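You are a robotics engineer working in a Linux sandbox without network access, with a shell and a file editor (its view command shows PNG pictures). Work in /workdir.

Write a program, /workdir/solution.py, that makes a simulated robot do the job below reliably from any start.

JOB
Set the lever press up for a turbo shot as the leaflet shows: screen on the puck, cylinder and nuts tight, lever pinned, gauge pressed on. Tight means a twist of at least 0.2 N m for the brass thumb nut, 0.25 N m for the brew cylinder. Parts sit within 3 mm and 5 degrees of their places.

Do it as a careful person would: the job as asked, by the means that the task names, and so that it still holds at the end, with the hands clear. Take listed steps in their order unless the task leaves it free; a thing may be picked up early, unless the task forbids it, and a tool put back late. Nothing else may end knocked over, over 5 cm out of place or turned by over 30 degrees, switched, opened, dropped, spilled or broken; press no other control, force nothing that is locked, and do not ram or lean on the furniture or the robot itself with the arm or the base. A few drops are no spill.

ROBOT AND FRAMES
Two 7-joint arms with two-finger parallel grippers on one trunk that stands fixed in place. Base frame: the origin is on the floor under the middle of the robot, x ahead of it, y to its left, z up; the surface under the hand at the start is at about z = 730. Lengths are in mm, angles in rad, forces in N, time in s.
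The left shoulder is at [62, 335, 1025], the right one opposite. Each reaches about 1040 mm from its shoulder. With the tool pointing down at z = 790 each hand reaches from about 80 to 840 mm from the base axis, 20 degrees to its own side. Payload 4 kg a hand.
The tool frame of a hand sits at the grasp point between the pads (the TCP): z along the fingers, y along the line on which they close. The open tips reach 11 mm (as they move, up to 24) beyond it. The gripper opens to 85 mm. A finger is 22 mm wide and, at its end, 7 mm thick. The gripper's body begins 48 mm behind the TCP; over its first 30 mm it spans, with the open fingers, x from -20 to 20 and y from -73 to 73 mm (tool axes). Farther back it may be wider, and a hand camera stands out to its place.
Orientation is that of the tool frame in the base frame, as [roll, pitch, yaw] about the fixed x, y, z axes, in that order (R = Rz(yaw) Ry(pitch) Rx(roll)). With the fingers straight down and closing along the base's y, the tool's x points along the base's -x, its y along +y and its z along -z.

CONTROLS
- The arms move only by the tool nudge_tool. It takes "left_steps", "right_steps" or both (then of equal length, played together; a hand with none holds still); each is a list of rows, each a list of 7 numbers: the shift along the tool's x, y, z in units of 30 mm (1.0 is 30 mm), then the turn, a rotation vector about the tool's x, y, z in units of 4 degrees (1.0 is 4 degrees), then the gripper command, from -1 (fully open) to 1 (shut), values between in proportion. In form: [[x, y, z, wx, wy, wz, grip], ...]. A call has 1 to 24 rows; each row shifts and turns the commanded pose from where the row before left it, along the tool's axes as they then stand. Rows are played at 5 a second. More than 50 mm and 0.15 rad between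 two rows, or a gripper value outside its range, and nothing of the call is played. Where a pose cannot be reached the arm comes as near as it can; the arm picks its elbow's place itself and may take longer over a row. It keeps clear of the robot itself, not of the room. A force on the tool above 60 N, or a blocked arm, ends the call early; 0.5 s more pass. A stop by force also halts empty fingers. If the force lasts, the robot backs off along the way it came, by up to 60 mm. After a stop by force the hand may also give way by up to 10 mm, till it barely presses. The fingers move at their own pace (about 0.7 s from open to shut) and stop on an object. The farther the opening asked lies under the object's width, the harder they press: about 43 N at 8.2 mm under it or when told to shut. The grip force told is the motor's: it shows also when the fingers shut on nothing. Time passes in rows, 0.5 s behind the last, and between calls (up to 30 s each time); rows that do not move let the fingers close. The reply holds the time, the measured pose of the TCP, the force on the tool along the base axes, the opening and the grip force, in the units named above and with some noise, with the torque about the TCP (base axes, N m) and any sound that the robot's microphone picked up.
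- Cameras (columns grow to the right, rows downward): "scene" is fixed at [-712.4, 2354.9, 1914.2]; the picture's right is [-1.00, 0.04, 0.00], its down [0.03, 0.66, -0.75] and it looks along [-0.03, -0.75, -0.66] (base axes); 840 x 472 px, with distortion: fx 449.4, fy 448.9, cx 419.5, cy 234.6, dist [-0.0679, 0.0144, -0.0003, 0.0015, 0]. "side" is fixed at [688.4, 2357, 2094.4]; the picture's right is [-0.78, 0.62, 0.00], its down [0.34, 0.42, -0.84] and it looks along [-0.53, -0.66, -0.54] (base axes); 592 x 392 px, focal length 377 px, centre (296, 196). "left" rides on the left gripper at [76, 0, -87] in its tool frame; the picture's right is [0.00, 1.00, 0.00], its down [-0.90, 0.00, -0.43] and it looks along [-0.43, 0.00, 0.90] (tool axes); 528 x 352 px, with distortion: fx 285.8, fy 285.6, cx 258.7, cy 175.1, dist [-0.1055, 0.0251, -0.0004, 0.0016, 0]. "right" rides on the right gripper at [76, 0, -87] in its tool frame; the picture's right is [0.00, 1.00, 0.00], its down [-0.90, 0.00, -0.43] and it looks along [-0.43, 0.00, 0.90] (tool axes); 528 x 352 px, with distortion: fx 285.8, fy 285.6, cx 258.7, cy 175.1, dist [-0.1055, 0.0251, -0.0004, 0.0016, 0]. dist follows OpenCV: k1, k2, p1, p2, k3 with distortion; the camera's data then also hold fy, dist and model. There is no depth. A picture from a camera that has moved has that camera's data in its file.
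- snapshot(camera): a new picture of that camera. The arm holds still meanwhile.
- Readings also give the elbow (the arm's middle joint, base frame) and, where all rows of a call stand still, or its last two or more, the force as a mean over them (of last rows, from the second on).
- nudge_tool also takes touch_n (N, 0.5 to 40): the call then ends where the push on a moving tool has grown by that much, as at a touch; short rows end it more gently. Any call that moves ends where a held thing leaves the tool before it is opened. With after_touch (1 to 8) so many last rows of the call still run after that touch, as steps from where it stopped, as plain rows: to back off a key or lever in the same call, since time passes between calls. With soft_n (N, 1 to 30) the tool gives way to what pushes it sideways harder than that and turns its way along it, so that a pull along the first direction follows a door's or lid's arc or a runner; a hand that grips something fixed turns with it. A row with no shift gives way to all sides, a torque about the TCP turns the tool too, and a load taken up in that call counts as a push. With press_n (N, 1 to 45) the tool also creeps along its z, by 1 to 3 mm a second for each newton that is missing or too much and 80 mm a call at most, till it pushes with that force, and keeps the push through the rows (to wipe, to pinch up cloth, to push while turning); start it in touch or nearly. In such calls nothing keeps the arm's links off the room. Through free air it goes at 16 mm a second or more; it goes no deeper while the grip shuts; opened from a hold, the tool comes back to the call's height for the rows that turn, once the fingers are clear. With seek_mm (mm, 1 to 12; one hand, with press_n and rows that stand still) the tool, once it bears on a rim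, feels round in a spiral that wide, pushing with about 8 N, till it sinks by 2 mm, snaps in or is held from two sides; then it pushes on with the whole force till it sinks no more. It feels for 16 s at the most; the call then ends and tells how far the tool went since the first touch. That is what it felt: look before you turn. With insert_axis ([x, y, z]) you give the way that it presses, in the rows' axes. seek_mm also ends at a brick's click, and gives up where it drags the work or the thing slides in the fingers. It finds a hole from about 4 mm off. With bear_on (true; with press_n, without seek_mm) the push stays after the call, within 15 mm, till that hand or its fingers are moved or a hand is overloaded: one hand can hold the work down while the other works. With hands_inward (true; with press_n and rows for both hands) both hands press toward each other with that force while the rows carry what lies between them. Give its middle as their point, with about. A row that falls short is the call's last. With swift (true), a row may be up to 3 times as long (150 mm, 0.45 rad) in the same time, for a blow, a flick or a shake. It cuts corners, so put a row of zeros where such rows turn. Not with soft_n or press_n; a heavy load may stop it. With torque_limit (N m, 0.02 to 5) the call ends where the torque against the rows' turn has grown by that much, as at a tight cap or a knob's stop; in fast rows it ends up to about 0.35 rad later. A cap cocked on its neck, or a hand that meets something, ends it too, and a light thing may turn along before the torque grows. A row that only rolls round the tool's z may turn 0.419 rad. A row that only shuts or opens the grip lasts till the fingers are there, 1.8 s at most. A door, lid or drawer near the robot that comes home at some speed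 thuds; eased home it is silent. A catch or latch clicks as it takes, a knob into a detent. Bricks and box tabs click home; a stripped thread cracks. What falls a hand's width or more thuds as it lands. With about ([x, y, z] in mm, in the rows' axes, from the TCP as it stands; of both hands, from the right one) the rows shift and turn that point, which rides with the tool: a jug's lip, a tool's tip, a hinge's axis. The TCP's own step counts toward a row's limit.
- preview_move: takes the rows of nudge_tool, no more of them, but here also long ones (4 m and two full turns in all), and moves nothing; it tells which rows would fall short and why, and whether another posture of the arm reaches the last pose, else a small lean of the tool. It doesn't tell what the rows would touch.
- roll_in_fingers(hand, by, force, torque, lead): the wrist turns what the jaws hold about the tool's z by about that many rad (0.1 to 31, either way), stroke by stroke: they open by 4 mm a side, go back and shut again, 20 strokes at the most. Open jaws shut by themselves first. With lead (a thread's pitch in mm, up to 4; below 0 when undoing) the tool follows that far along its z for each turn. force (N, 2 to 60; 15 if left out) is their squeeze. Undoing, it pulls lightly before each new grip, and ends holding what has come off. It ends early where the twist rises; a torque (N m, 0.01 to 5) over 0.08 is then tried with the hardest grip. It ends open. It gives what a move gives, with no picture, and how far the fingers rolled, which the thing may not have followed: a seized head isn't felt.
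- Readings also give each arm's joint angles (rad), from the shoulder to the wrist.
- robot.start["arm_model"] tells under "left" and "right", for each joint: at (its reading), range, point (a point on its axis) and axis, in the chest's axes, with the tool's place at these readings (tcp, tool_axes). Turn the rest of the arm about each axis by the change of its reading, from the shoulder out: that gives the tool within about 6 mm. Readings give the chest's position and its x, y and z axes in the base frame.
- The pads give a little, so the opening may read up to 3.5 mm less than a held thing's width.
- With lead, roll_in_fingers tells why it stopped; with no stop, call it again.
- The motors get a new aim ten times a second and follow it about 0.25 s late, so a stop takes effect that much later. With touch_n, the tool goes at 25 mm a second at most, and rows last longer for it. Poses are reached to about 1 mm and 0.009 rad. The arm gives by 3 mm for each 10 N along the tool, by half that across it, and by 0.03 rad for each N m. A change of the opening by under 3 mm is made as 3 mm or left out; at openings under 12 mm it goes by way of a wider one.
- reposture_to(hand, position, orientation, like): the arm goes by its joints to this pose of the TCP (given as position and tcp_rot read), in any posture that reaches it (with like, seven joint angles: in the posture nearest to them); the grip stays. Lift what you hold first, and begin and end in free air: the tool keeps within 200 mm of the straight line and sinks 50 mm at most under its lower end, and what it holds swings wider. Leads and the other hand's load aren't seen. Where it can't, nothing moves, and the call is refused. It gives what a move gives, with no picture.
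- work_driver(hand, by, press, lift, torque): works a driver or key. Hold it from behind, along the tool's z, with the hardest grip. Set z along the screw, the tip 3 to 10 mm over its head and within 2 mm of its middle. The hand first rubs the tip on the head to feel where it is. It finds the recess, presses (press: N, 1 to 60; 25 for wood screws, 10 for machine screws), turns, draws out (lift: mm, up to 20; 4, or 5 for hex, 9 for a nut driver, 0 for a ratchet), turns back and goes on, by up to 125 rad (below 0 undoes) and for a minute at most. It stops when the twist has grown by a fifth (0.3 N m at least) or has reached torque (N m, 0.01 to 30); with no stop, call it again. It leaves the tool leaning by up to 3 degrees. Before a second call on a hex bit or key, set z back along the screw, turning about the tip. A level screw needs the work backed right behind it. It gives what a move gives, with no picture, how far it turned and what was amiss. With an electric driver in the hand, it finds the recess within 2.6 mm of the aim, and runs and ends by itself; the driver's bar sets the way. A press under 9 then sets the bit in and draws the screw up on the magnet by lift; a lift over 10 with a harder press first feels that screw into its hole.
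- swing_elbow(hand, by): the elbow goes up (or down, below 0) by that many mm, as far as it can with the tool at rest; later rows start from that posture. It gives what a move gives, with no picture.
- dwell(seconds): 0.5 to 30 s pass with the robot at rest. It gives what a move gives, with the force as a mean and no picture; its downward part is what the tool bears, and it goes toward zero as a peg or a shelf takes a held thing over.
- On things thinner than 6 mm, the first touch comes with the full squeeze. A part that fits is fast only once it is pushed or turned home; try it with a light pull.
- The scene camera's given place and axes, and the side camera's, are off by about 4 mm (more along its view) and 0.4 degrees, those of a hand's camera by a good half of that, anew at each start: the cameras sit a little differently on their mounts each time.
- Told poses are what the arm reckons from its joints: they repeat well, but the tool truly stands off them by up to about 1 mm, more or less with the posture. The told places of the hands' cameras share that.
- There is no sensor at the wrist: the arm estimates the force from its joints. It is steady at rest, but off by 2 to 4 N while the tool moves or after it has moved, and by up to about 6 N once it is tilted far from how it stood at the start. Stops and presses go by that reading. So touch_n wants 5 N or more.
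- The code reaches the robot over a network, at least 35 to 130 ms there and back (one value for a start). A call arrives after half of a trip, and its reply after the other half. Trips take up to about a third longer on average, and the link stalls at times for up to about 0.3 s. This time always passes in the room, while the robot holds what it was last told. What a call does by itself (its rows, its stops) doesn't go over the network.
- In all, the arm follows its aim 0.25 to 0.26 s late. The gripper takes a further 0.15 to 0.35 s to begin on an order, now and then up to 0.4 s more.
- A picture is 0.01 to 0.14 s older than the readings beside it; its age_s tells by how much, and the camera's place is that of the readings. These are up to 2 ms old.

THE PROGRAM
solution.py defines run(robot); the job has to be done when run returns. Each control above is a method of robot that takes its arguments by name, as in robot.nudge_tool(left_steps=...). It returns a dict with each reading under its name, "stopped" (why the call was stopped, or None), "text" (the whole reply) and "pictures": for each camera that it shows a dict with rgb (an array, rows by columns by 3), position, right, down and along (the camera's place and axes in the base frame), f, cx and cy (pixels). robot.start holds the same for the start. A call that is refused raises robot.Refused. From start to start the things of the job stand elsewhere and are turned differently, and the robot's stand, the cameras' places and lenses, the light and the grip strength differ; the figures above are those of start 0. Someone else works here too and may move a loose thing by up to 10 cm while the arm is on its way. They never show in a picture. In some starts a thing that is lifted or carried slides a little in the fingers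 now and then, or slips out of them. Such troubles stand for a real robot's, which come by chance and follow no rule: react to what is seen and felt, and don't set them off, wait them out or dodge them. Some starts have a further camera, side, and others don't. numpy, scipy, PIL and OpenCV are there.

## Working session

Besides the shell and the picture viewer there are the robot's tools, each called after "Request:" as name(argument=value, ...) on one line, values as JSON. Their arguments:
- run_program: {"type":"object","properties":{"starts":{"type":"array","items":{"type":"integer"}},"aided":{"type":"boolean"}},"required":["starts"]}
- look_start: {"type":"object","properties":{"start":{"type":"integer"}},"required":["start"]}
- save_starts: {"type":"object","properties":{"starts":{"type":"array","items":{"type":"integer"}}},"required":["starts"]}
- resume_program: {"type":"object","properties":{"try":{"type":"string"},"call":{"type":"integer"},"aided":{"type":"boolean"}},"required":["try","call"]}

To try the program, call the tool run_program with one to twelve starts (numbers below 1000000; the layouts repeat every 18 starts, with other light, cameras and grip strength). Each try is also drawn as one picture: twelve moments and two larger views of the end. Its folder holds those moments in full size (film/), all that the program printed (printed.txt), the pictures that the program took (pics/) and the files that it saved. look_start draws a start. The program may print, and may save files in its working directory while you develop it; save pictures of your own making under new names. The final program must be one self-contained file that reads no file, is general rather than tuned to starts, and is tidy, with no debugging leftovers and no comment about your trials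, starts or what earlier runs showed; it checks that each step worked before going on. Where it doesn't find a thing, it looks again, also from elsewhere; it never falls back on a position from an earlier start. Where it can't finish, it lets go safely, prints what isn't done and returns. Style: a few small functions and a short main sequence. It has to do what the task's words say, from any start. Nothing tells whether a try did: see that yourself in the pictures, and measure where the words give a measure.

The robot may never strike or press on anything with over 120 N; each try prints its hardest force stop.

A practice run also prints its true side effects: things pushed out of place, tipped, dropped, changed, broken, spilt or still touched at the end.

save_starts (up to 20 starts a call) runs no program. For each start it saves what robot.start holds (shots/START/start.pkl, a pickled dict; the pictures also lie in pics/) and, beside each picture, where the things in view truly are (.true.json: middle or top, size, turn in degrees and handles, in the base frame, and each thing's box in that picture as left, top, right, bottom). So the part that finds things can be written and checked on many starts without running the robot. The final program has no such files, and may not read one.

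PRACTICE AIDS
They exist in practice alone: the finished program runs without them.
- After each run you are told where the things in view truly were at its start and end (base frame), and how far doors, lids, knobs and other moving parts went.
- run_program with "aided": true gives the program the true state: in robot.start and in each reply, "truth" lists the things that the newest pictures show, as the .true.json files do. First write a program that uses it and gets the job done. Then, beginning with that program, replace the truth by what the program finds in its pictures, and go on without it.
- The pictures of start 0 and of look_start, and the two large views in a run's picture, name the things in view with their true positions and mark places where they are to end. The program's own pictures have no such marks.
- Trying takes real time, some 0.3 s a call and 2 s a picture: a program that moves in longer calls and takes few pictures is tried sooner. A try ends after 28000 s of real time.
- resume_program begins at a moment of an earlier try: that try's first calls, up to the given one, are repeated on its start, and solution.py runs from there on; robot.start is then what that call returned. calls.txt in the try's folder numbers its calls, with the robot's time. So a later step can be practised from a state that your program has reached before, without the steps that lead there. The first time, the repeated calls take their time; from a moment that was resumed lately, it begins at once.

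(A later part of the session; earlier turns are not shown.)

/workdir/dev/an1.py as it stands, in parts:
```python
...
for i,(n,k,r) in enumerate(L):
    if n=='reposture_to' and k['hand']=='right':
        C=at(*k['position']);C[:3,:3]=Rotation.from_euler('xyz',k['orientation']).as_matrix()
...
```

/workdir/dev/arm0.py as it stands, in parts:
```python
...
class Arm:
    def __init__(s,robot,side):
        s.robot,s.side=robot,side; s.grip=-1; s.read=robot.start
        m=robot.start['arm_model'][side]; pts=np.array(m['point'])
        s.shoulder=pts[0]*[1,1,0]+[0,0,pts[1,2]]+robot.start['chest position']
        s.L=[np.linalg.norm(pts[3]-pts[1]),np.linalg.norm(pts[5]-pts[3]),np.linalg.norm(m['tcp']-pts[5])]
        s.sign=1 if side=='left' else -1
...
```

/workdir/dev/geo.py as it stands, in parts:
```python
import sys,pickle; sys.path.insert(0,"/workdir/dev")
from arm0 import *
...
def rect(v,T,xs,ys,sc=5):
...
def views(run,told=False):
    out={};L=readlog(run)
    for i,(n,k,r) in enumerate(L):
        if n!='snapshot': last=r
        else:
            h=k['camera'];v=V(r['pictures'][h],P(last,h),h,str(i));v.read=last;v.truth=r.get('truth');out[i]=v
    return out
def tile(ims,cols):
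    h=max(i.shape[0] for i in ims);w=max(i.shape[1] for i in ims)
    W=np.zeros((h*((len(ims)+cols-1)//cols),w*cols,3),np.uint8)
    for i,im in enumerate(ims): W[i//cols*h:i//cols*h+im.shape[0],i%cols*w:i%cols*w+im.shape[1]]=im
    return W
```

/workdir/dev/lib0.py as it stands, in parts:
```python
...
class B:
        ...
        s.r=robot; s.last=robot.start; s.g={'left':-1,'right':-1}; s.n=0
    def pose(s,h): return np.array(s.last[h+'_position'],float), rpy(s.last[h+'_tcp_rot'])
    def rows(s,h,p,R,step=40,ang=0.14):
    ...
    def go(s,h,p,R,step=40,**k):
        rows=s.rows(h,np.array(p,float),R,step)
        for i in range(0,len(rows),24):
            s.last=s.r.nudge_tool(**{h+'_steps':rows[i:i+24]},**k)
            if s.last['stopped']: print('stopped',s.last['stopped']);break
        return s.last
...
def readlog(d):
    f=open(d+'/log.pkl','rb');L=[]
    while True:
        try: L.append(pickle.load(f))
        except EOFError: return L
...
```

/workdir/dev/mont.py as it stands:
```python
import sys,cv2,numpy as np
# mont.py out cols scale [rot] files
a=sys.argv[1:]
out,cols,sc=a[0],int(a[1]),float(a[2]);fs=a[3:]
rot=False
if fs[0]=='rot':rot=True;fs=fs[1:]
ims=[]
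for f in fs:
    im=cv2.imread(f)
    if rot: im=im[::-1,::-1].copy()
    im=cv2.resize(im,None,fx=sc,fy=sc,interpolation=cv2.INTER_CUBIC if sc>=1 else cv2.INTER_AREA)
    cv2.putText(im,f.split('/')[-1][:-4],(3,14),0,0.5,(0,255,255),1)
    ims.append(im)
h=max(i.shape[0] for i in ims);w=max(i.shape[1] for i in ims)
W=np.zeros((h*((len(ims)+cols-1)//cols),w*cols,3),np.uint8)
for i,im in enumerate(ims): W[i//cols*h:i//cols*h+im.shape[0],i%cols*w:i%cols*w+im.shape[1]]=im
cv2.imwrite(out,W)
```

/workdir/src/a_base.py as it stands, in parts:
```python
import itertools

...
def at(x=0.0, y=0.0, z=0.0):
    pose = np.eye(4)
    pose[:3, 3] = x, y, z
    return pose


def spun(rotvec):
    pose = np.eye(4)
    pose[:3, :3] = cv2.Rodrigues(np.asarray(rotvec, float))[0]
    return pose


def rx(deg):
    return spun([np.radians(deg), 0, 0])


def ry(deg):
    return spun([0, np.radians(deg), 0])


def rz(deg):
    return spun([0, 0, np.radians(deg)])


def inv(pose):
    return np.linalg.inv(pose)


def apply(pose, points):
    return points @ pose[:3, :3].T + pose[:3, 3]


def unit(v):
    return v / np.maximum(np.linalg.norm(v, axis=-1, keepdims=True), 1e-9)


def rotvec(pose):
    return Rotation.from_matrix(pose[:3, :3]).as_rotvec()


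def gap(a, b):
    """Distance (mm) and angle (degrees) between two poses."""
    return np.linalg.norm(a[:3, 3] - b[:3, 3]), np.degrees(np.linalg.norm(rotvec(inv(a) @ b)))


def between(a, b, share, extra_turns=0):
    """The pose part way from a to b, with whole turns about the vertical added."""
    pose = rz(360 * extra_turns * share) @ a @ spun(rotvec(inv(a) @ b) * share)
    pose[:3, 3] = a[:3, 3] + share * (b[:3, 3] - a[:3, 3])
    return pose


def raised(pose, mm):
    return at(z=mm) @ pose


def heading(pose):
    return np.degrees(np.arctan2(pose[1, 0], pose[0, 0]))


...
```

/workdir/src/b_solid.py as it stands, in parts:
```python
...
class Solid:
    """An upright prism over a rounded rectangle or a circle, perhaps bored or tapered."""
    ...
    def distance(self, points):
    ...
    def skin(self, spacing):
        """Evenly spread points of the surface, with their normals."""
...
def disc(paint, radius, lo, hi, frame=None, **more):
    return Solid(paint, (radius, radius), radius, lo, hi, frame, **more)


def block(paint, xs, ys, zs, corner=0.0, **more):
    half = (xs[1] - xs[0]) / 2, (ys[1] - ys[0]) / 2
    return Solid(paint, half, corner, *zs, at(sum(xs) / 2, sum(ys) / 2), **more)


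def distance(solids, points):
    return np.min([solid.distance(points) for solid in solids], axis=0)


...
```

```bash
cd /workdir; cat > src/c_parts.py <<'EOF'


# ---------------------------------------------------------------- the parts
# Every part's frame has x to the right, y to the back and z up, as it sits in the finished press.

ALONG_X, ALONG_Y = ry(90), rx(-90)
SIDES = (-1, 1)
ROD_X, ROD_TOP, POST_X, HINGE_Z = 100, 163, -54, 106

SHAPES = {
    "base": [block("black", (-120, 120), (-78.5, 61.5), (7, 22), 12)]
    + [disc("steel", 3.7, 22, ROD_TOP, at(ROD_X * k), edges="sh") for k in SIDES],
    "scale": [block("steel", (-29, 29), (-50, 50), (0, 13.6), 7.3),
              block("grey", (-27, 27), (-22.9, 47.5), (13.6, 15), 5, edges="h"),
              block("black", (-25, 25), (-44.2, -28.2), (13.6, 13.8), edges="h")],
    "glass": [disc("glass", 22, 0, 20, taper=0.25, edges="ls"),
              disc("glass", 27, 20, 62, taper=-0.07, edges="sh")],
    "pillar": [disc("walnut", 10.7, 0, 110, bore=4.5, edges="lshLH")],
    "bridge": [disc("red", 42.7, 0, 11, bore=31.25, edges="lshH"),
               block("red", (POST_X - 7.7, POST_X + 7.7), (-6.25, 6.25), (11, 101), edges="s"),
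               disc("red", 7.3, -6.25, 6.25, at(POST_X, 0, HINGE_Z) @ ALONG_Y, bore=3.5, edges="lshLH")]
    + [block("red", sorted((35 * k, 94 * k)), (-10.8, 10.8), (0, 11), edges="lh") for k in SIDES]
    + [disc("red", 11.9, 0, 11, at(ROD_X * k), bore=4.55, edges="lshH") for k in SIDES]
    + [block("red", sorted((6.7 * k, 12.9 * k)), (-41, -36), (11, 22.6), edges="sh") for k in SIDES],
    "nut": [disc("brass", 13.5, 0, 14, bore=4.1, edges="lshLH")],
    "portafilter": [disc("steel", 30, 0, 20, bore=27, edges="ls"), disc("steel", 34, 20, 23, bore=27),
                    disc("steel", 31.5, 23, 44, bore=27.5, edges="shH"),
                    block("steel", (-5, 5), (-55, -31), (26, 36), edges="lh"),
                    disc("black", 10.5, -107, -55, at(z=31) @ ALONG_Y),
                    disc("orange", 10.5, -141, -109, at(z=31) @ ALONG_Y)],
    "basket": [disc("steel", 27, 0, 22, edges="ls"), disc("steel", 29.7, 22, 23.5, bore=25.6, edges="lshH")],
    "screen": [disc("grey", 24.5, 0, 2)],
    "cylinder": [disc("steel", 34.5, 0, 12), disc("black", 28.6, 12, 56, bore=22.7, edges="lshH")],
    "piston": [disc("cream", 21.8, 0, 14), disc("steel", 7.8, 14, 51.4, edges="s"),
               disc("steel", 15.3, 51.4, 59.2), disc("steel", 5, 59.2, 86, edges="sh")],
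    "lever": [block("steel", (85, 99), (-11, 11), (-7, 7)), disc("walnut", 10.8, 99, 201, ALONG_X)]
    + [block("steel", (6, 85), sorted((7.7 * k, 11 * k)), (-7, 7), edges="lh") for k in SIDES]
    + [disc("steel", 7.3, *sorted((7.7 * k, 11 * k)), ALONG_Y, bore=3.3, edges="lshLH") for k in SIDES],
    "pin": [disc("brass", 7.8, -21, -7, ALONG_Y), disc("steel", 2.9, -7, 21, ALONG_Y, edges="sh")],
    "gauge": [disc("brass", 8.75, 0, 9, edges="ls"), disc("steel", 19.5, 9, 22)],
    "board": [block("wood", (-420, 420), (-160, 160), (-10, 0), 12, edges="h")],
    "leaflet": [Solid("paper", (260, 40), 0, 0, 330, rx(-31) @ at(0, 40), edges="")],
}


class Part:
    def __init__(self, kind, pose=None):
        self.kind, self.pose, self.solids = kind, pose, SHAPES[kind]
        self.points = np.vstack([solid.skin(5)[0] for solid in self.solids])
        self.box = self.points.min(axis=0) - 3, self.points.max(axis=0) + 3

    def clearance(self, points, enough):
        """The least distance of these points from the part, if that is under enough."""
        p = apply(inv(self.pose), points)
        p = p[((p > self.box[0] - enough) & (p < self.box[1] + enough)).all(axis=1)]
        return min(distance(self.solids, p).min(), enough) if len(p) else enough
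EOF
cat > src/d_hand.py <<'EOF'


# ---------------------------------------------------------------- the arms

DOWN = ry(180)
TABLE_Z = 730


class Trouble(Exception):
    """A step did not work out."""


def tip(width):
    """How far the fingertips reach beyond the TCP."""
    return np.interp(width, [0, 15, 30, 45, 58, 72, 85], [23.9, 24.2, 23.5, 21.7, 19.2, 15.4, 10.6])


def fingers(width):
    end, y, solids = tip(width), width / 2, []
    for k in SIDES:
        solids += [block("hand", (-11, 11), sorted((k * y, k * (y + 7))), (end - 38, end)),
                   block("hand", (-8, 8), sorted((k * (y + 7), k * (y + 14))), (end - 38, end - 4)),
                   block("hand", (-19.5, 19.5), sorted((k * (y + 2), k * (y + 31))), (end - 62, end - 35))]
    return solids


WRIST = [block("hand", (-21, 21), (-73, 73), (-95, -48)), disc("hand", 42, -150, -88),
         block("hand", (-59, -30), (-18, 18), (-124, -78)), block("hand", (30, 102), (-18, 18), (-138, -76)),
         block("hand", (33, 77), (-52, 52), (-164, -136)), disc("hand", 52, -350, -150)]
WRIST_POINTS = np.vstack([solid.skin(10 if solid.lo > -200 else 20)[0] for solid in WRIST])


@functools.cache
def finger_points(width):
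    return np.vstack([solid.skin(5)[0] for solid in fingers(width)])


def signed_angle(a, b, axis):
    return np.arctan2(np.cross(a, b) @ axis, a @ b)


class Hand:
    """One arm: its readings, the pose it was last sent to, and what it holds."""

    def __init__(self, robot, side):
        self.robot, self.side, self.sign = robot, side, 1 if side == "left" else -1
        self.reading = robot.start
        model = robot.start["arm_model"][side]
        joints = np.array(model["point"])
        self.shoulder = np.array([*joints[0, :2], joints[1, 2]]) + robot.start["chest position"]
        self.links = np.linalg.norm(np.diff([*joints[1::2], model["tcp"]], axis=0), axis=1)
        self.aim, self.width = self.pose, 85.0
        self.load = self.hold = None

    def __getitem__(self, name):
        return np.array(self.reading[f"{self.side}_{name}"])

    @property
    def pose(self):
        pose = at(*self["position"])
        pose[:3, :3] = Rotation.from_euler("xyz", self["tcp_rot"]).as_matrix()
        return pose

    def posture(self, pose):
        """The wrist's distance from the shoulder, and the elbow-up joint angles for a tool pose."""
        upper, fore, last = self.links
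        wrist = pose[:3, 3] - last * pose[:3, 2] - self.shoulder
        span = np.linalg.norm(wrist)
        d = np.clip(span, abs(upper - fore) + 1, upper + fore - 1)
        turn = np.arctan2(wrist[1], wrist[0])
        lift = np.arccos(wrist[2] / span) - np.arccos((upper**2 + d**2 - fore**2) / (2 * upper * d))
        bend = np.pi - np.arccos((upper**2 + fore**2 - d**2) / (2 * upper * fore))
        arm = spun([0, 0, turn]) @ spun([0, lift + bend, 0])
        hinge = unit(np.cross(arm[:3, 2], pose[:3, 2]))
        return span, np.array([-self.sign * turn, lift, 0, bend,
                               self.sign * signed_angle(arm[:3, 1], hinge, arm[:3, 2]),
                               np.arccos(np.clip(arm[:3, 2] @ pose[:3, 2], -1, 1)),
                               self.sign * signed_angle(-hinge, pose[:3, 1], pose[:3, 2])])

    def ease(self, pose):
        """How comfortably the arm reaches a pose: 1 or more is easy, below 0 is out of reach."""
        span, q = self.posture(pose)
        return min((722 - span) / 40, (span - 258) / 40, (1.98 - q[5]) / 0.2, (q[5] - 0.2) / 0.2,
                   (2.95 - abs(q[6])) / 0.5, (2.2 - abs(q[4])) / 0.4, (2.4 - abs(q[0])) / 0.4)

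    def call(self, control, **arguments):
        self.reading = getattr(self.robot, control)(**arguments)
        return self.reading["stopped"]

    def follow(self, poses, widths=None, **options):
        """Sends the tool through the poses, a row each; returns why it was stopped, or None."""
        steps = list(zip(poses, widths or [self.width] * len(poses)))
        for first in range(0, len(steps), 24):
            rows = []
            for pose, self.width in steps[first:first + 24]:
                step, self.aim = inv(self.aim) @ pose, pose
                rows.append([*map(float, step[:3, 3] / 30), *map(float, np.degrees(rotvec(step)) / 4),
                             float(np.clip(1 - 2 * self.width / 85, -1, 1))])
            stopped = self.call("nudge_tool", **{f"{self.side}_steps": rows}, **options)
            if stopped or "press_n" in options or "soft_n" in options or gap(self.aim, self.pose)[0] > 12:
                self.aim = self.pose
            if stopped:
                return stopped
        return None

    def slide(self, goal, pace=25, **options):
        return self.follow(line(self.aim, goal, pace), **options)

    def grip(self, width):
        self.follow([self.aim], [width])
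        return float(self["opening"])

    def reposture(self, pose):
        self.call("reposture_to", hand=self.side, position=pose[:3, 3].tolist(),
                  orientation=Rotation.from_matrix(pose[:3, :3]).as_euler("xyz").tolist(),
                  like=self.posture(pose)[1].tolist())
        self.aim = self.pose

    def route(self, a, b, pace):
        """The straight way between two poses on which the wrist stays within its range, or None."""
        for extra_turns in (0, 1, -1):
            poses = line(a, b, pace, extra_turns)
            rolls = [self.posture(pose)[1][6] for pose in [a] + poses]
            if np.abs(np.diff(rolls)).max() < 1:
                return poses if min(map(self.ease, poses)) >= min(self.ease(a), self.ease(b), 0) - 1e-6 else None
        return None


def line(a, b, pace, extra_turns=0):
    """Poses from a to b, at most pace mm and 8 degrees apart."""
    turned = rotvec(b @ inv(a))
    degrees = np.degrees(np.linalg.norm(turned + [0, 0, 2 * np.pi * extra_turns]))
    if extra_turns:
        degrees += np.degrees(np.linalg.norm(turned[:2]))
    count = int(max(gap(a, b)[0] / pace, degrees / 8)) + 1
    return [between(a, b, (i + 1) / count, extra_turns) for i in range(count)]
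EOF
cat > src/e_cell.py <<'EOF'


# ---------------------------------------------------------------- moving among the parts

class Cell:
    """The robot's two hands and all that is known of the things around them."""

    def __init__(self, robot):
        self.robot = robot
        self.hands = [Hand(robot, "left"), Hand(robot, "right")]
        self.parts = []

    def other(self, hand):
        return self.hands[hand is self.hands[0]]

    def clearance(self, hand, poses, width=None, ignore=(), load=None, enough=25.0):
        """The room left around the hand, and a load given as (part, hold), at these tool poses."""
        own = [finger_points(round(float(hand["opening"]) if width is None else width)), WRIST_POINTS]
        if load:
            own.append(apply(load[1], load[0].points))
        own = np.vstack(own)
        points = np.vstack([apply(pose, own) for pose in poses])
        room = min(points[:, 2].min() - TABLE_Z, enough)
        other = self.other(hand)
        near = apply(inv(other.pose), points)
        near = near[np.hypot(near[:, 0], near[:, 1]) < 140]
        if len(near):
            room = min(room, distance(WRIST + fingers(float(other["opening"])), near).min() - 3)
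        points = points[points[:, 2] < TABLE_Z + 340]
        for part in self.parts:
            if part.pose is not None and part is not hand.load and part not in ignore:
                room = min(room, part.clearance(points, enough))
        return room

    def way(self, hand, goal, pace):
        """A way to the goal that keeps clear of everything, low where it can be."""
        start, load = hand.aim, hand.load and (hand.load, hand.hold)
        need = min(15, *(self.clearance(hand, [pose], load=load) - 1.5 for pose in (start, goal)))
        random = np.random.default_rng(0)
        detours = [[start, goal]]
        for rise in range(0, 330, 40):
            z = max(start[2, 3], goal[2, 3]) + rise
            detours.append([start, raised(start, z - start[2, 3]), raised(goal, z - goal[2, 3]), goal])
        for _ in range(60):
            z = max(start[2, 3], goal[2, 3]) + random.uniform(0, 250)
            middle = at(*random.uniform((300, -250), (520, 250)) + [0, 150 * hand.sign], z)
            middle = middle @ rz(random.uniform(0, 360)) @ DOWN
            ends = [raised(pose, (z - pose[2, 3]) * random.uniform(0, 1)) for pose in (start, goal)]
            detours.append([start, ends[0], middle, ends[1], goal])
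        for corners in detours:
            if min(map(hand.ease, corners[1:-1]), default=0) < 0:
                continue
            legs = [hand.route(a, b, pace) for a, b in itertools.pairwise(corners) if max(gap(a, b)) > 1e-3]
            if all(legs):
                checks = [between(a, b, share) for a, b in itertools.pairwise(sum(legs, [start]))
                          for share in (0.5, 1)]
                if all(self.clearance(hand, checks[i::4] or [goal], load=load) >= need for i in range(4)):
                    return sum((leg + leg[-1:] for leg in legs), [])[:-1]
        raise Trouble(f"the {hand.side} hand finds no free way")

    def travel(self, hand, goal):
        stopped = hand.follow(self.way(hand, goal, 32 if hand.load else 45))
        if stopped or gap(hand.pose, goal)[0] > 5:
            raise Trouble(f"the {hand.side} hand did not arrive ({stopped})")

    def park(self, hand):
        self.travel(hand, at(330, 560 * hand.sign, 1080) @ rz(180) @ DOWN)
EOF
sed -i 's/^import itertools/import functools\nimport itertools/' src/a_base.py
cat > dev/load.py <<'EOF'
import sys,glob,os,pickle,time
sys.path.insert(0,'/workdir/dev')
for _f in sorted(glob.glob('/workdir/src/*.py')): exec(compile(open(_f).read(),_f,'exec'))
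from lib0 import Rec, readlog
EOF
cat > dev/aid.py <<'EOF'
from load import *
NAMES={'press base':'base','slim scale':'scale','shot glass':'glass','walnut pillar':'pillar','red press bridge':'bridge','press portafilter':'portafilter','tamped basket':'basket','small puck screen':'screen','press piston':'piston','press lever':'lever','hinge pin':'pin','brass thumb nut':'nut','brew cylinder':'cylinder','pressure gauge':'gauge','press parts board':'board'}
CENTRE={'base':(0,-8.5,81.5),'scale':(0,0,7.5),'glass':(0,0,31),'pillar':(0,0,55),'bridge':(0,0,56.6),'portafilter':(0,-54,22),'basket':(0,0,11.75),'screen':(0,0,1),'piston':(0,0,43),'lever':(98,0,0),'pin':(0,0,0),'nut':(0,0,7),'cylinder':(0,0,28),'gauge':(0,0,11),'board':(0,0,6)}
def truth_pose(x):
    k=NAMES[x['name']]; return k,at(*x['centre'])@rz(x['yaw'])@at(*-np.array(CENTRE[k],float))
CAM=at(76,0,-87); CAM[:3,:3]=np.array([[0,1,0],[-.902,0,-.4317],[-.4317,0,.902]]).T
u,_,vt=np.linalg.svd(CAM[:3,:3]);CAM[:3,:3]=u@vt
def lookat(tgt,az,el,dist,roll=0):
    C=at(*tgt)@rz(az)@ry(90+el)@rz(90+roll)@at(z=-dist)
    return C@inv(CAM)
def say(h,tag=''):
    r=h.reading
    print('%s|%s t=%.0f p=%s F=%s T=%s w=%.1f g=%.0f stop=%s'%(tag,h.side[0],r['t'],h['position'],h['force'].round(1),h['ft_torque'],h['opening'],h['grip_force'],r['stopped']),extra(r))
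def extra(r):
    keys=('t:','left_','right_','chest','truth')
    return ' / '.join(l for l in r['text'].split('\n') if l.strip() and not l.startswith(keys))[:400]
EOF
python3 - <<'EOF'
import sys; sys.path.insert(0,'/workdir/dev')
from aid import *
L=readlog('/workdir/runs/007_start2')
print(repr(L[5][2]['text'])); print(L[5][2].keys())
print(len(WRIST_POINTS),len(finger_points(40)))
import json
for f in glob.glob('/workdir/shots/35/pics/*.true.json'):
    for x in json.load(open(f))['things']: print(f[-15:-10],{k:v for k,v in x.items() if k!='box'}) if 'scene' in f or 'pin' in x['name'] else 0
EOF
```

```text
"t: 20.5\nleft_position: [481.9, -53.0, 978.7]\nleft_tcp_rot: [-3.14, -0.099, 0.0]\nleft_force: [0.1, -0.5, 0.6]\nleft_ft_torque: [0.11, 0.03, -0.06]\nleft_opening: 85.1\nleft_grip_force: 0.1\nleft_joint angles: [0.681, 0.63, -0.173, 1.206, 0.185, 1.251, -0.871]\nleft_elbow: [255.0, 179.1, 1366.1]\nright_position: [400.0, -349.8, 1049.4]\nright_tcp_rot: [3.14, 0.005, -0.002]\nright_force: [-0.6, 1.3, -0.1]\nright_ft_torque: [-0.19, -0.09, -0.07]\nright_opening: 85.1\nright_grip_force: 0.1\nright_joint angles: [-0.101, 0.096, -0.045, 1.749, 0.007, 1.304, 0.054]\nright_elbow: [99.0, -338.8, 1443.9]\nleft joints allow a turn about the tool's z of: [4.363, -2.793]\nchest position: [-0.1, -0.2, 1024.9]\nchest axes: [[1.0, 0.0, 0.0], [0.0, 1.0, 0.0], [0.0, 0.0, 1.0]]"
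dict_keys(['stopped', 'text', 't', 'left_position', 'left_tcp_rot', 'left_force', 'left_ft_torque', 'left_opening', 'left_grip_force', 'left_joint angles', 'left_elbow', 'right_position', 'right_tcp_rot', 'right_force', 'right_ft_torque', 'right_opening', 'right_grip_force', 'right_joint angles', 'right_elbow', "left joints allow a turn about the tool's z of", 'chest position', 'chest axes', 'truth', 'pictures'])
1234 832
_side {'name': 'hinge pin', 'centre': [226.0, 126.0, 738.0], 'size': [16.0, 42.0, 16.0], 'yaw': -179.0, 'tilt': 113, 'foot_top_z': [728.0, 748.0]}
scene {'name': 'press base', 'centre': [413.0, -92.0, 822.0], 'size': [240.0, 140.0, 163.0], 'yaw': -91.0, 'tilt': 0, 'foot_top_z': [740.0, 903.0]}
scene {'name': 'slim scale', 'centre': [276.0, -29.0, 747.0], 'size': [58.0, 100.0, 15.0], 'yaw': -30.0, 'tilt': 0, 'foot_top_z': [740.0, 755.0]}
scene {'name': 'shot glass', 'centre': [335.0, 234.0, 771.0], 'size': [54.0, 54.0, 62.0], 'yaw': -43.0, 'tilt': 0, 'foot_top_z': [740.0, 802.0]}
scene {'name': 'walnut pillar', 'centre': [524.0, 281.0, 795.0], 'size': [21.0, 21.0, 110.0], 'yaw': -91.0, 'tilt': 0, 'foot_top_z': [740.0, 850.0]}
scene {'name': 'walnut pillar', 'centre': [523.0, 219.0, 795.0], 'size': [21.0, 21.0, 110.0], 'yaw': -91.0, 'tilt': 0, 'foot_top_z': [740.0, 850.0]}
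scene {'name': 'red press bridge', 'centre': [432.0, 188.0, 805.0], 'size': [223.0, 85.0, 113.0], 'yaw': -91.0, 'tilt': 0, 'foot_top_z': [748.0, 861.0]}
scene {'name': 'press portafilter', 'centre': [335.0, -265.0, 762.0], 'size': [68.0, 176.0, 44.0], 'yaw': -91.0, 'tilt': 0, 'foot_top_z': [740.0, 784.0]}
scene {'name': 'tamped basket', 'centre': [290.0, -359.0, 752.0], 'size': [59.0, 59.0, 24.0], 'yaw': -91.0, 'tilt': 0, 'foot_top_z': [740.0, 763.0]}
scene {'name': 'small puck screen', 'centre': [288.0, -451.0, 753.0], 'size': [49.0, 49.0, 2.0], 'yaw': -91.0, 'tilt': 0, 'foot_top_z': [752.0, 754.0]}
scene {'name': 'press piston', 'centre': [388.0, -459.0, 783.0], 'size': [44.0, 44.0, 86.0], 'yaw': -91.0, 'tilt': 0, 'foot_top_z': [740.0, 826.0]}
scene {'name': 'press lever', 'centre': [518.0, -308.0, 759.0], 'size': [211.0, 22.0, 22.0], 'yaw': -91.0, 'tilt': 0, 'foot_top_z': [748.0, 770.0]}
scene {'name': 'hinge pin', 'centre': [226.0, 126.0, 738.0], 'size': [16.0, 42.0, 16.0], 'yaw': -179.0, 'tilt': 113, 'foot_top_z': [728.0, 748.0]}
scene {'name': 'brass thumb nut', 'centre': [338.0, 114.0, 747.0], 'size': [27.0, 27.0, 14.0], 'yaw': -30.0, 'tilt': 0, 'foot_top_z': [740.0, 754.0]}
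scene {'name': 'brass thumb nut', 'centre': [557.0, -7.0, 747.0], 'size': [27.0, 27.0, 14.0], 'yaw': -170.0, 'tilt': 0, 'foot_top_z': [740.0, 754.0]}
scene {'name': 'brew cylinder', 'centre': [390.0, -363.0, 768.0], 'size': [69.0, 69.0, 56.0], 'yaw': -91.0, 'tilt': 0, 'foot_top_z': [740.0, 796.0]}
scene {'name': 'pressure gauge', 'centre': [324.0, -522.0, 742.0], 'size': [39.0, 39.0, 22.0], 'yaw': -157.0, 'tilt': 5, 'foot_top_z': [729.0, 755.0]}
right {'name': 'hinge pin', 'centre': [226.0, 126.0, 738.0], 'size': [16.0, 42.0, 16.0], 'yaw': -179.0, 'tilt': 113, 'foot_top_z': [728.0, 748.0]}
_left {'name': 'hinge pin', 'centre': [226.0, 126.0, 738.0], 'size': [16.0, 42.0, 16.0], 'yaw': -179.0, 'tilt': 113, 'foot_top_z': [728.0, 748.0]}
```

```bash
cd /workdir; cat >> dev/aid.py <<'EOF'
import json
def setup(robot,start=35):
    c=Cell(robot);P={}
    T={}
    for f in glob.glob(f'/workdir/shots/{start}/pics/*.true.json'):
        for x in json.load(open(f))['things']: T[(x['name'],tuple(x['centre']))]=x
    for x in sorted(T.values(),key=lambda x:-x['centre'][1]):
        k,pose=truth_pose(x)
        if k=='board': pose[2,3]=740
        p=Part(k,pose);c.parts.append(p);P[k if k not in P else k+'2']=p
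    return c,P
def G(x,y,z,w,yaw,lean=0): return at(x,y,z)@rz(yaw)@ry(lean)@DOWN@at(z=-tip(w))
def pick(c,h,p,g,w,up=40,margin=16,squeeze=None):
    T=p.pose@g
    h.grip(min(85,w+margin)); c.travel(h,T@at(z=-up)); h.slide(T,12); h.grip(0 if squeeze is None else w-squeeze); say(h,'grip '+p.kind)
    h.load,h.hold=p,inv(g); h.slide(raised(T,up+10),15); say(h,'lifted')
def release(c,h,w,up=40,margin=12):
    p=h.load;p.pose=h.pose@h.hold;h.load=None
    h.grip(min(85,w+margin));say(h,'open');h.slide(h.aim@at(z=-up),15)
def snap(h,*names):
    r=h.robot.snapshot(camera=h.side)
    for x in r.get('truth',[]):
        if NAMES.get(x['name']) in names: print('   truth',x['name'],x['centre'],x['yaw'],x['tilt'],x['foot_top_z'])
def extra(r):
    keys=('t:','left_','right_','chest','truth','left joints','right joints')
    return ' / '.join(l for l in r['text'].split('\n') if l.strip() and not l.startswith(keys))[:500]
EOF
cat > solution.py <<'EOF'
import sys; sys.path.insert(0,'/workdir/dev')
from aid import *
def run(robot):
    robot=Rec(robot); c,P=setup(robot); L,R=c.hands; B=P['base'].pose
    for h in (R,L): h.reposture(at(330,560*h.sign,1080)@rz(180)@DOWN)
    h=L
    pick(c,h,P['scale'],G(0,0,4,58,-90),58); snap(h)
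    T=B@at(0,-12.5,22)@inv(h.hold); c.travel(h,raised(T,25)); snap(h); h.slide(raised(T,6),10); h.slide(raised(T,-3),2,touch_n=6); say(h,'down'); print(T[:3,3]); release(c,h,58); snap(h,'scale','base')
    pick(c,h,P['glass'],G(0,0,35,52,-90+43-91),52,up=50); snap(h)
    T=B@at(0,0,37)@inv(G(0,0,35,52,-90+43-91))@np.eye(4); T=B@at(0,0,37)@G(0,0,35,52,-90); c.travel(h,raised(T,25)); snap(h); h.slide(raised(T,6),10); h.slide(raised(T,-3),2,touch_n=6); say(h,'down'); print(T[:3,3]); release(c,h,52); snap(h,'scale','glass')
    for name,x in (('pillar',-100),('pillar2',100)):
        g=G(0,0,80,21,-90); pick(c,h,P[name],g,21,up=45); snap(h)
        T=B@at(x,0,163)@g; c.travel(h,raised(T,15)); h.slide(raised(T,5),5); snap(h); print('goal',T[:3,3])
        h.follow([h.aim]*3,press_n=10,seek_mm=4); say(h,'seek')
        S=h.pose; S[2,3]=T[2,3]
        if x<0:
          for d in ((0,0),(1,0),(2,0),(3,0),(0,1),(0,2),(-1,0),(-2,0),(0,-1),(0,-2)):
            h.slide(raised(S,6),10); h.slide(at(*d,5)@S,10); h.slide(at(*d,-12)@S,2,touch_n=8); say(h,'off%s'%(d,))
          h.slide(raised(S,6),10); h.follow([h.aim]*3,press_n=10,seek_mm=4); say(h,'seek')
        h.slide(raised(S,-133),15);say(h,'slid'); h.slide(raised(S,-145),2,touch_n=6); say(h,'down'); release(c,h,21,up=70); snap(h,'pillar','base')
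    g=G(-54,0,83,15.4,-90); pick(c,h,P['bridge'],g,15.4,up=45); snap(h,'bridge')
    T=B@at(0,0,163)@g; c.travel(h,raised(T,15)); h.slide(raised(T,5),5); snap(h,'bridge'); print('goal',T[:3,3])
    h.slide(raised(T,-12),2,touch_n=8); say(h,'touch'); snap(h,'bridge')
    h.follow([h.aim]*3,press_n=10,seek_mm=4); say(h,'seek'); snap(h,'bridge')
EOF
```

```text
(no output)
```

Request:
run_program(starts=[35], aided=true)

```text
start 35: the program ran to its end; ended at 210 s after 103 calls; force stops 0; side effects: lp bridge is still touched; picture: runs/009_start35/film.png
truly, at the start (base frame, mm): press base middle [413.0, -92.0, 822.0], turned -91.0 degrees; slim scale middle [276.0, -29.0, 747.0], turned -30.0 degrees; shot glass middle [335.0, 234.0, 771.0], turned -43.0 degrees; walnut pillar middle [524.0, 281.0, 795.0], turned -91.0 degrees; walnut pillar middle [523.0, 219.0, 795.0], turned -91.0 degrees; red press bridge middle [432.0, 188.0, 805.0], turned -91.0 degrees; press portafilter middle [335.0, -265.0, 762.0], turned -91.0 degrees; tamped basket middle [290.0, -359.0, 752.0], turned -91.0 degrees; small puck screen middle [288.0, -451.0, 753.0], turned -91.0 degrees; press piston middle [388.0, -459.0, 783.0], turned -91.0 degrees; press lever middle [518.0, -308.0, 759.0], turned -91.0 degrees; hinge pin middle [226.0, 126.0, 738.0], turned -179.0 degrees; brass thumb nut middle [338.0, 114.0, 747.0], turned -30.0 degrees; brass thumb nut middle [557.0, -7.0, 747.0], turned -170.0 degrees; brew cylinder middle [390.0, -363.0, 768.0], turned -91.0 degrees; pressure gauge middle [324.0, -522.0, 742.0], turned -157.0 degrees
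truly, at the end (base frame, mm): press base middle [413.0, -92.0, 822.0], turned -91.0 degrees; slim scale middle [408.0, -92.0, 773.0], turned -91.0 degrees; shot glass middle [423.0, -92.0, 811.0], turned -42.0 degrees; walnut pillar middle [423.0, 8.0, 819.0], turned -92.0 degrees; walnut pillar middle [419.0, -193.0, 819.0], turned -92.0 degrees; red press bridge middle [425.0, -92.0, 931.0], turned -91.0 degrees; press portafilter middle [335.0, -265.0, 762.0], turned -91.0 degrees; tamped basket middle [290.0, -359.0, 752.0], turned -91.0 degrees; small puck screen middle [288.0, -451.0, 753.0], turned -91.0 degrees; press piston middle [388.0, -459.0, 783.0], turned -91.0 degrees; press lever middle [518.0, -308.0, 759.0], turned -91.0 degrees; hinge pin middle [226.0, 126.0, 738.0], turned -179.0 degrees; brass thumb nut middle [338.0, 114.0, 747.0], turned -30.0 degrees; brass thumb nut middle [557.0, -7.0, 747.0], turned -170.0 degrees; brew cylinder middle [390.0, -363.0, 768.0], turned -91.0 degrees; pressure gauge middle [324.0, -522.0, 742.0], turned -157.0 degrees
 by as much as was asked; the commanded pose now lies on the row's line, as far along as the tool got stopped in row 7 (left hand): the force on the tool changed by as much as was asked; the commanded pose now lies on the row's line, as far along as the tool got
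open|l t=140 p=[422.7   7.8 868.3] F=[-0.5 -0.4  1.3] T=[ 0.08 -0.18  0.05] w=33.1 g=0 stop=None 
   truth press base [413.0, -92.0, 822.0] -91.0 0 [740.0, 903.0]
   truth walnut pillar [423.0, 8.0, 819.0] -91.0 0 [764.0, 874.0]
   truth walnut pillar [523.0, 219.0, 795.0] -91.0 0 [740.0, 850.0]
grip pillar|l t=149 p=[522.8 218.9 843.3] F=[-1.   0.3  0.7] T=[ 0.06 -0.2   0.08] w=21.1 g=39 stop=None 
lifted|l t=150 p=[523.  219.4 898.8] F=[-0.7 -0.5 -1.1] T=[ 0.26 -0.26 -0.02] w=21.1 g=38 stop=None 
goal [ 419.75 -192.13 1007.42]
seek|l t=169 p=[ 419.4 -192.6  931.7] F=[-0.1 -1.1  1. ] T=[ 0.19 -0.11 -0.04] w=21.1 g=38 stop=None 
slid|l t=170 p=[ 419.2 -192.8  874.3] F=[-3.7  1.8  1.7] T=[ 0.01 -0.11 -0.08] w=21.1 g=39 stop=None 
down|l t=172 p=[ 419.3 -192.7  867.4] F=[-1.1  0.7  1.1] T=[-0.01 -0.11 -0.06] w=21.1 g=39 stop=stopped in row 7 (left hand): the force on the tool changed by as much as was asked; the commanded pose now lies on the row's line, as far along as the tool got stopped in row 7 (left hand): the force on the tool changed by as much as was asked; the commanded pose now lies on the row's line, as far along as the tool got
open|l t=174 p=[ 419.7 -192.5  867.4] F=[0.1 0.4 0.1] T=[-0.03  0.08  0.02] w=33.1 g=0 stop=None 
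   truth press base [413.0, -92.0, 822.0] -91.0 0 [740.0, 903.0]
   truth walnut pillar [423.0, 8.0, 819.0] -91.0 0 [764.0, 874.0]
   truth walnut pillar [419.0, -193.0, 819.0] -91.0 0 [764.0, 874.0]
grip bridge|l t=183 p=[432.4 242.1 856.2] F=[-0.5  0.6 -0.6] T=[-0.02 -0.15  0.12] w=16.1 g=39 stop=None 
lifted|l t=184 p=[432.3 242.4 911. ] F=[-1.4 -0.3 -3.4] T=[ 0.26 -0.26  0.  ] w=16.1 g=39 stop=None 
   truth red press bridge [431.0, 189.0, 859.0] -91.0 0 [802.0, 916.0]
   truth red press bridge [422.0, -91.0, 965.0] -91.0 0 [908.0, 1021.0]
goal [ 422.44  -38.16 1010.68]
touch|l t=192 p=[422.2 -37.6 999.5] F=[-1.   0.3 -0.9] T=[ 0.   -0.1  -0.11] w=16.1 g=39 stop=None 
   truth red press bridge [422.0, -92.0, 948.0] -91.0 0 [891.0, 1005.0]
seek|l t=210 p=[427.4 -38.5 981.9] F=[-2.6  4.5  7.1] T=[ 0.13 -0.13 -0.33] w=16.1 g=38 stop=None the left tool went since the first touch: [4.9, -0.3, -0.5]
   truth red press bridge [425.0, -92.0, 931.0] -91.0 4 [872.0, 991.0]
```

```bash
cd /workdir; cut -c1-170 runs/009_start35/printed.txt | head -48; python3 dev/mont.py v/a.png 4 0.75 $(ls runs/009_start35/pics/*left.png | tail -n +2)
```

```text
grip scale|l t=22 p=[274.8 -28.2 761.5] F=[-0.3 -0.1  1.8] T=[ 0.21 -0.08 -0.07] w=58.1 g=39 stop=None 
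lifted|l t=23 p=[274.6 -28.4 812.3] F=[-0.4 -0.3 -2.1] T=[ 0.02 -0.05 -0.1 ] w=58.1 g=38 stop=None 
down|l t=29 p=[407.2 -91.9 789.3] F=[0.2 0.  0.6] T=[-0.11 -0.03 -0.01] w=58.1 g=39 stop=stopped in row 4 (left hand): the force on the tool changed by as much as was ask
[409.   -91.93 785.7 ]
open|l t=31 p=[407.4 -91.9 789.4] F=[ 0.4 -0.2  1.2] T=[-0.09 -0.07  0.  ] w=70.3 g=0 stop=None 
   truth press base [413.0, -92.0, 822.0] -91.0 0 [740.0, 903.0]
   truth slim scale [408.0, -92.0, 773.0] -91.0 2 [764.0, 783.0]
grip glass|l t=41 p=[334.6 234.2 796.2] F=[-0.6  0.3  0.7] T=[ 0.08 -0.13 -0.01] w=52.8 g=38 stop=None 
lifted|l t=42 p=[335.  234.  855.8] F=[-0.8  0.9 -1.6] T=[-0.05 -0.23 -0.13] w=52.8 g=38 stop=None 
down|l t=50 p=[421.7 -92.  837.2] F=[-1.3  0.7  0.2] T=[-0.03 -0.35  0.09] w=52.8 g=39 stop=stopped in row 4 (left hand): the force on the tool changed by as much as was 
[421.5  -92.15 832.85]
open|l t=51 p=[421.7 -92.  837.2] F=[-1.2  0.5 -0.1] T=[-0.03 -0.35  0.09] w=64.8 g=0 stop=None 
   truth slim scale [408.0, -92.0, 773.0] -91.0 2 [764.0, 783.0]
   truth shot glass [422.0, -92.0, 811.0] -42.0 2 [779.0, 844.0]
grip pillar|l t=60 p=[523.2 281.  844.3] F=[ 0.1 -0.6  0.7] T=[0.24 0.03 0.03] w=21.1 g=39 stop=None 
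lifted|l t=61 p=[523.5 280.5 899.7] F=[ 0.3 -0.6 -1.9] T=[ 0.13  0.   -0.1 ] w=21.1 g=39 stop=None 
goal [ 423.24    7.84 1007.42]
seek|l t=79 p=[422.7   7.4 932.7] F=[0.5 0.4 0. ] T=[-0.09  0.13  0.11] w=21.1 g=39 stop=None 
off(0, 0)|l t=84 p=[423.    6.9 994.7] F=[ 0.2 -0.8  0.4] T=[0.06 0.08 0.01] w=21.1 g=39 stop=None 
off(1, 0)|l t=89 p=[423.5   6.9 994.7] F=[-0.6  0.2 -0.5] T=[-0.04 -0.18  0.05] w=21.1 g=39 stop=None 
off(2, 0)|l t=93 p=[424.5   7.1 995.7] F=[-2.4 -0.1  1.4] T=[ 0.11 -0.07  0.  ] w=21.1 g=39 stop=None 
off(3, 0)|l t=97 p=[425.8   7.2 994.8] F=[-3.1  0.6  1. ] T=[ 0.15 -0.18  0.04] w=21.1 g=39 stop=None 
off(0, 1)|l t=101 p=[423.4   8.  995. ] F=[-0.1  0.1  0.2] T=[-0.1  -0.2   0.15] w=21.1 g=39 stop=None 
off(0, 2)|l t=106 p=[423.4   8.6 995.3] F=[ 0.3 -1.   0.5] T=[-0.14 -0.34  0.08] w=21.1 g=39 stop=None 
off(-1, 0)|l t=110 p=[422.6   7.4 994.6] F=[0.  0.3 0.2] T=[-0.08 -0.3   0.03] w=21.1 g=39 stop=None 
off(-2, 0)|l t=114 p=[421.4   7.3 994.9] F=[0.6 1.5 1.1] T=[-0.12 -0.27 -0.1 ] w=21.1 g=39 stop=None 
off(0, -1)|l t=118 p=[422.6   6.8 994.3] F=[-0.1  0.4  0.8] T=[-0.07 -0.01  0.  ] w=21.1 g=39 stop=None 
off(0, -2)|l t=122 p=[422.5   6.2 994.3] F=[-0.4  2.7  0.2] T=[ 0.28 -0.04 -0.14] w=21.1 g=39 stop=None 
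seek|l t=136 p=[422.7   7.1 932. ] F=[-0.5 -0.4 -0.6] T=[ 0.05 -0.18  0.07] w=21.1 g=39 stop=None 
slid|l t=137 p=[422.6   7.7 874.6] F=[-0.7  0.5  1.4] T=[ 0.08 -0.1   0.09] w=21.1 g=38 stop=None 
down|l t=139 p=[422.7   7.8 868.3] F=[-0.6 -0.4  1.7] T=[ 0.12 -0.17  0.06] w=21.1 g=38 stop=stopped in row 7 (left hand): the force on the tool changed by as much as was
open|l t=140 p=[422.7   7.8 868.3] F=[-0.5 -0.4  1.3] T=[ 0.08 -0.18  0.05] w=33.1 g=0 stop=None 
   truth press base [413.0, -92.0, 822.0] -91.0 0 [740.0, 903.0]
   truth walnut pillar [423.0, 8.0, 819.0] -91.0 0 [764.0, 874.0]
   truth walnut pillar [523.0, 219.0, 795.0] -91.0 0 [740.0, 850.0]
grip pillar|l t=149 p=[522.8 218.9 843.3] F=[-1.   0.3  0.7] T=[ 0.06 -0.2   0.08] w=21.1 g=39 stop=None 
lifted|l t=150 p=[523.  219.4 898.8] F=[-0.7 -0.5 -1.1] T=[ 0.26 -0.26 -0.02] w=21.1 g=38 stop=None 
goal [ 419.75 -192.13 1007.42]
seek|l t=169 p=[ 419.4 -192.6  931.7] F=[-0.1 -1.1  1. ] T=[ 0.19 -0.11 -0.04] w=21.1 g=38 stop=None 
slid|l t=170 p=[ 419.2 -192.8  874.3] F=[-3.7  1.8  1.7] T=[ 0.01 -0.11 -0.08] w=21.1 g=39 stop=None 
down|l t=172 p=[ 419.3 -192.7  867.4] F=[-1.1  0.7  1.1] T=[-0.01 -0.11 -0.06] w=21.1 g=39 stop=stopped in row 7 (left hand): the force on the tool changed by as much as 
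open|l t=174 p=[ 419.7 -192.5  867.4] F=[0.1 0.4 0.1] T=[-0.03  0.08  0.02] w=33.1 g=0 stop=None 
   truth press base [413.0, -92.0, 822.0] -91.0 0 [740.0, 903.0]
   truth walnut pillar [423.0, 8.0, 819.0] -91.0 0 [764.0, 874.0]
   truth walnut pillar [419.0, -193.0, 819.0] -91.0 0 [764.0, 874.0]
grip bridge|l t=183 p=[432.4 242.1 856.2] F=[-0.5  0.6 -0.6] T=[-0.02 -0.15  0.12] w=16.1 g=39 stop=None 
lifted|l t=184 p=[432.3 242.4 911. ] F=[-1.4 -0.3 -3.4] T=[ 0.26 -0.26  0.  ] w=16.1 g=39 stop=None 
   truth red press bridge [431.0, 189.0, 859.0] -91.0 0 [802.0, 916.0]
```

View /workdir/v/a.png

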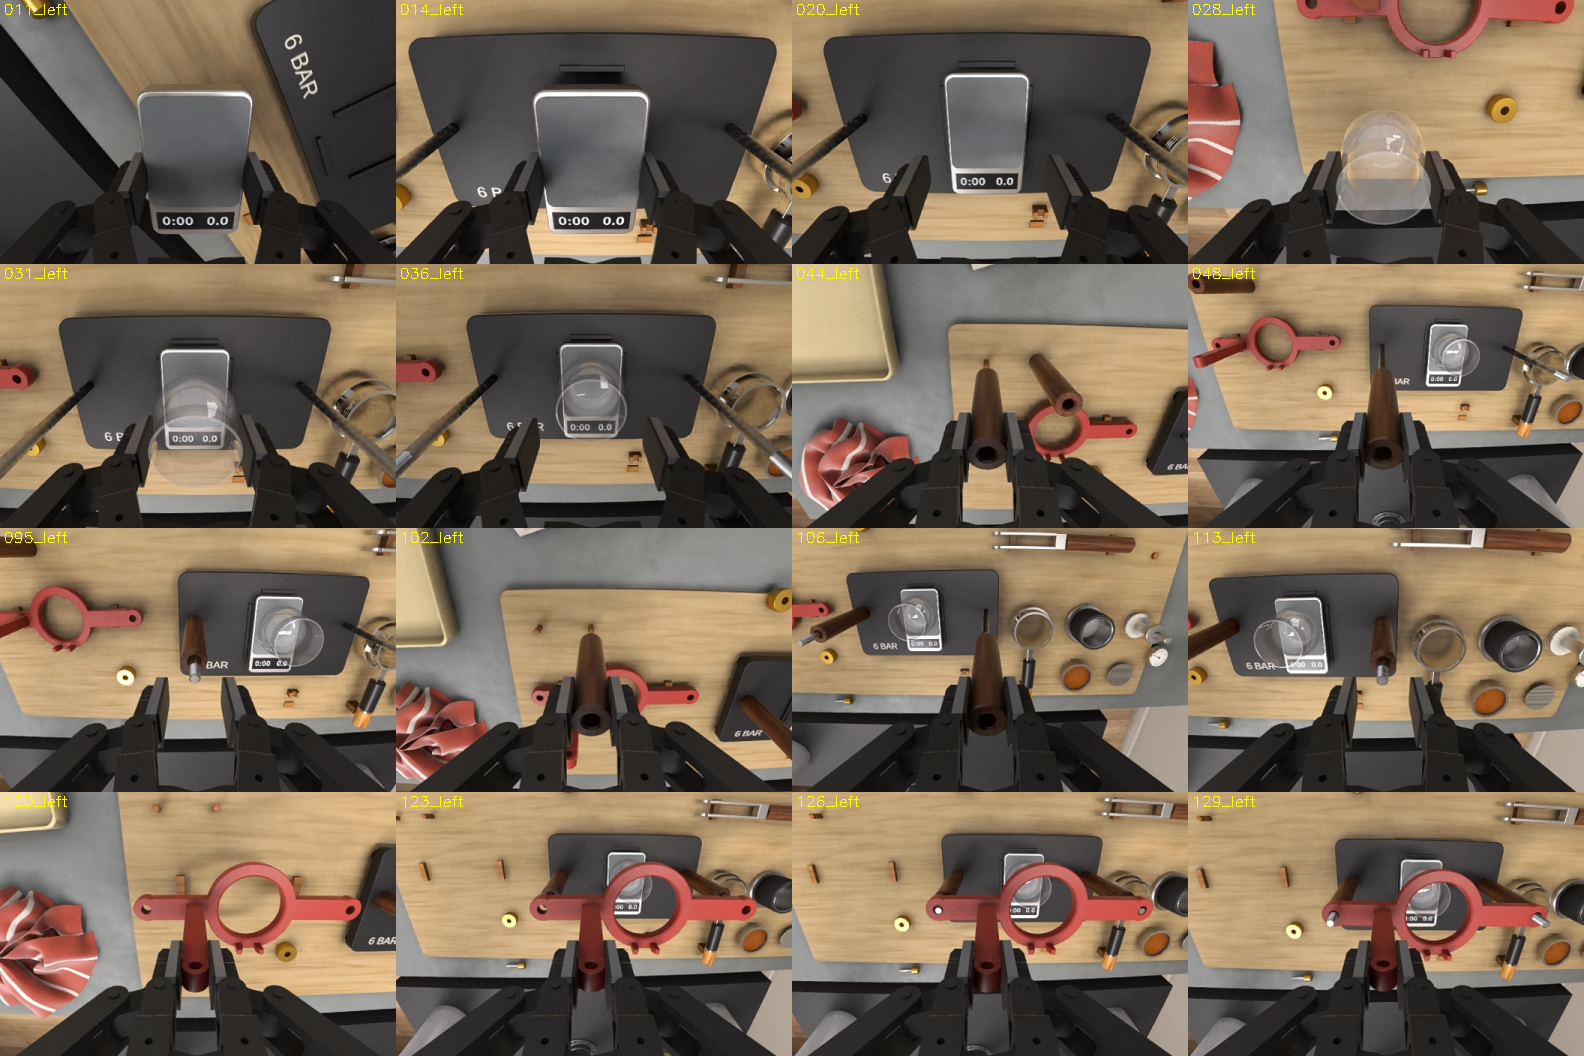

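```bash
cd /workdir; tail -8 runs/009_start35/calls.txt | cut -c1-150; cat >> dev/aid.py <<'EOF'
def resumed(robot,start=35):
    r=Rec(robot)
    if 'arm_model' not in r.start:
        r.start=dict(r.start); r.start['arm_model']=pickle.load(open(f'/workdir/shots/{start}/start.pkl','rb'))['arm_model']
    return r
def say(h,tag=''):
    r=h.reading;s=r['stopped']
    print('%s|%s t=%.0f p=%s yaw=%.0f F=%s T=%s w=%.1f g=%.0f %s'%(tag,h.side[0],r['t'],h['position'].round(1),heading(h.pose),h['force'].round(1),h['ft_torque'],h['opening'],h['grip_force'],'STOP '+s[8:90] if s else ''),extra(r).replace(s or '@@','')[:300])
EOF
python3 - <<'EOF'
import sys; sys.path.insert(0,'/workdir/dev')
from geo import *
vs=views('/workdir/runs/009_start35');print(list(vs))
k=list(vs)
B=at(421.2,-92.4,764)@rz(-91)
cv2.imwrite('/workdir/v/a.png',tile([rect(vs[k[1]],B,(-60,60),(-80,70),5),rect(vs[k[2]],at(z=17)@B,(-60,60),(-80,70),5),rect(vs[k[0]],B,(-60,60),(-80,70),5)],3))
EOF
```

```text
96 184.6 s snapshot
97 188.2 s nudge_tool
98 189.4 s nudge_tool
99 189.5 s snapshot
100 191.9 s nudge_tool
101 191.9 s snapshot
102 210.2 s nudge_tool
103 210.2 s snapshot
[8, 10, 15, 21, 23, 28, 34, 37, 75, 81, 84, 90, 96, 99, 101, 103]
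```

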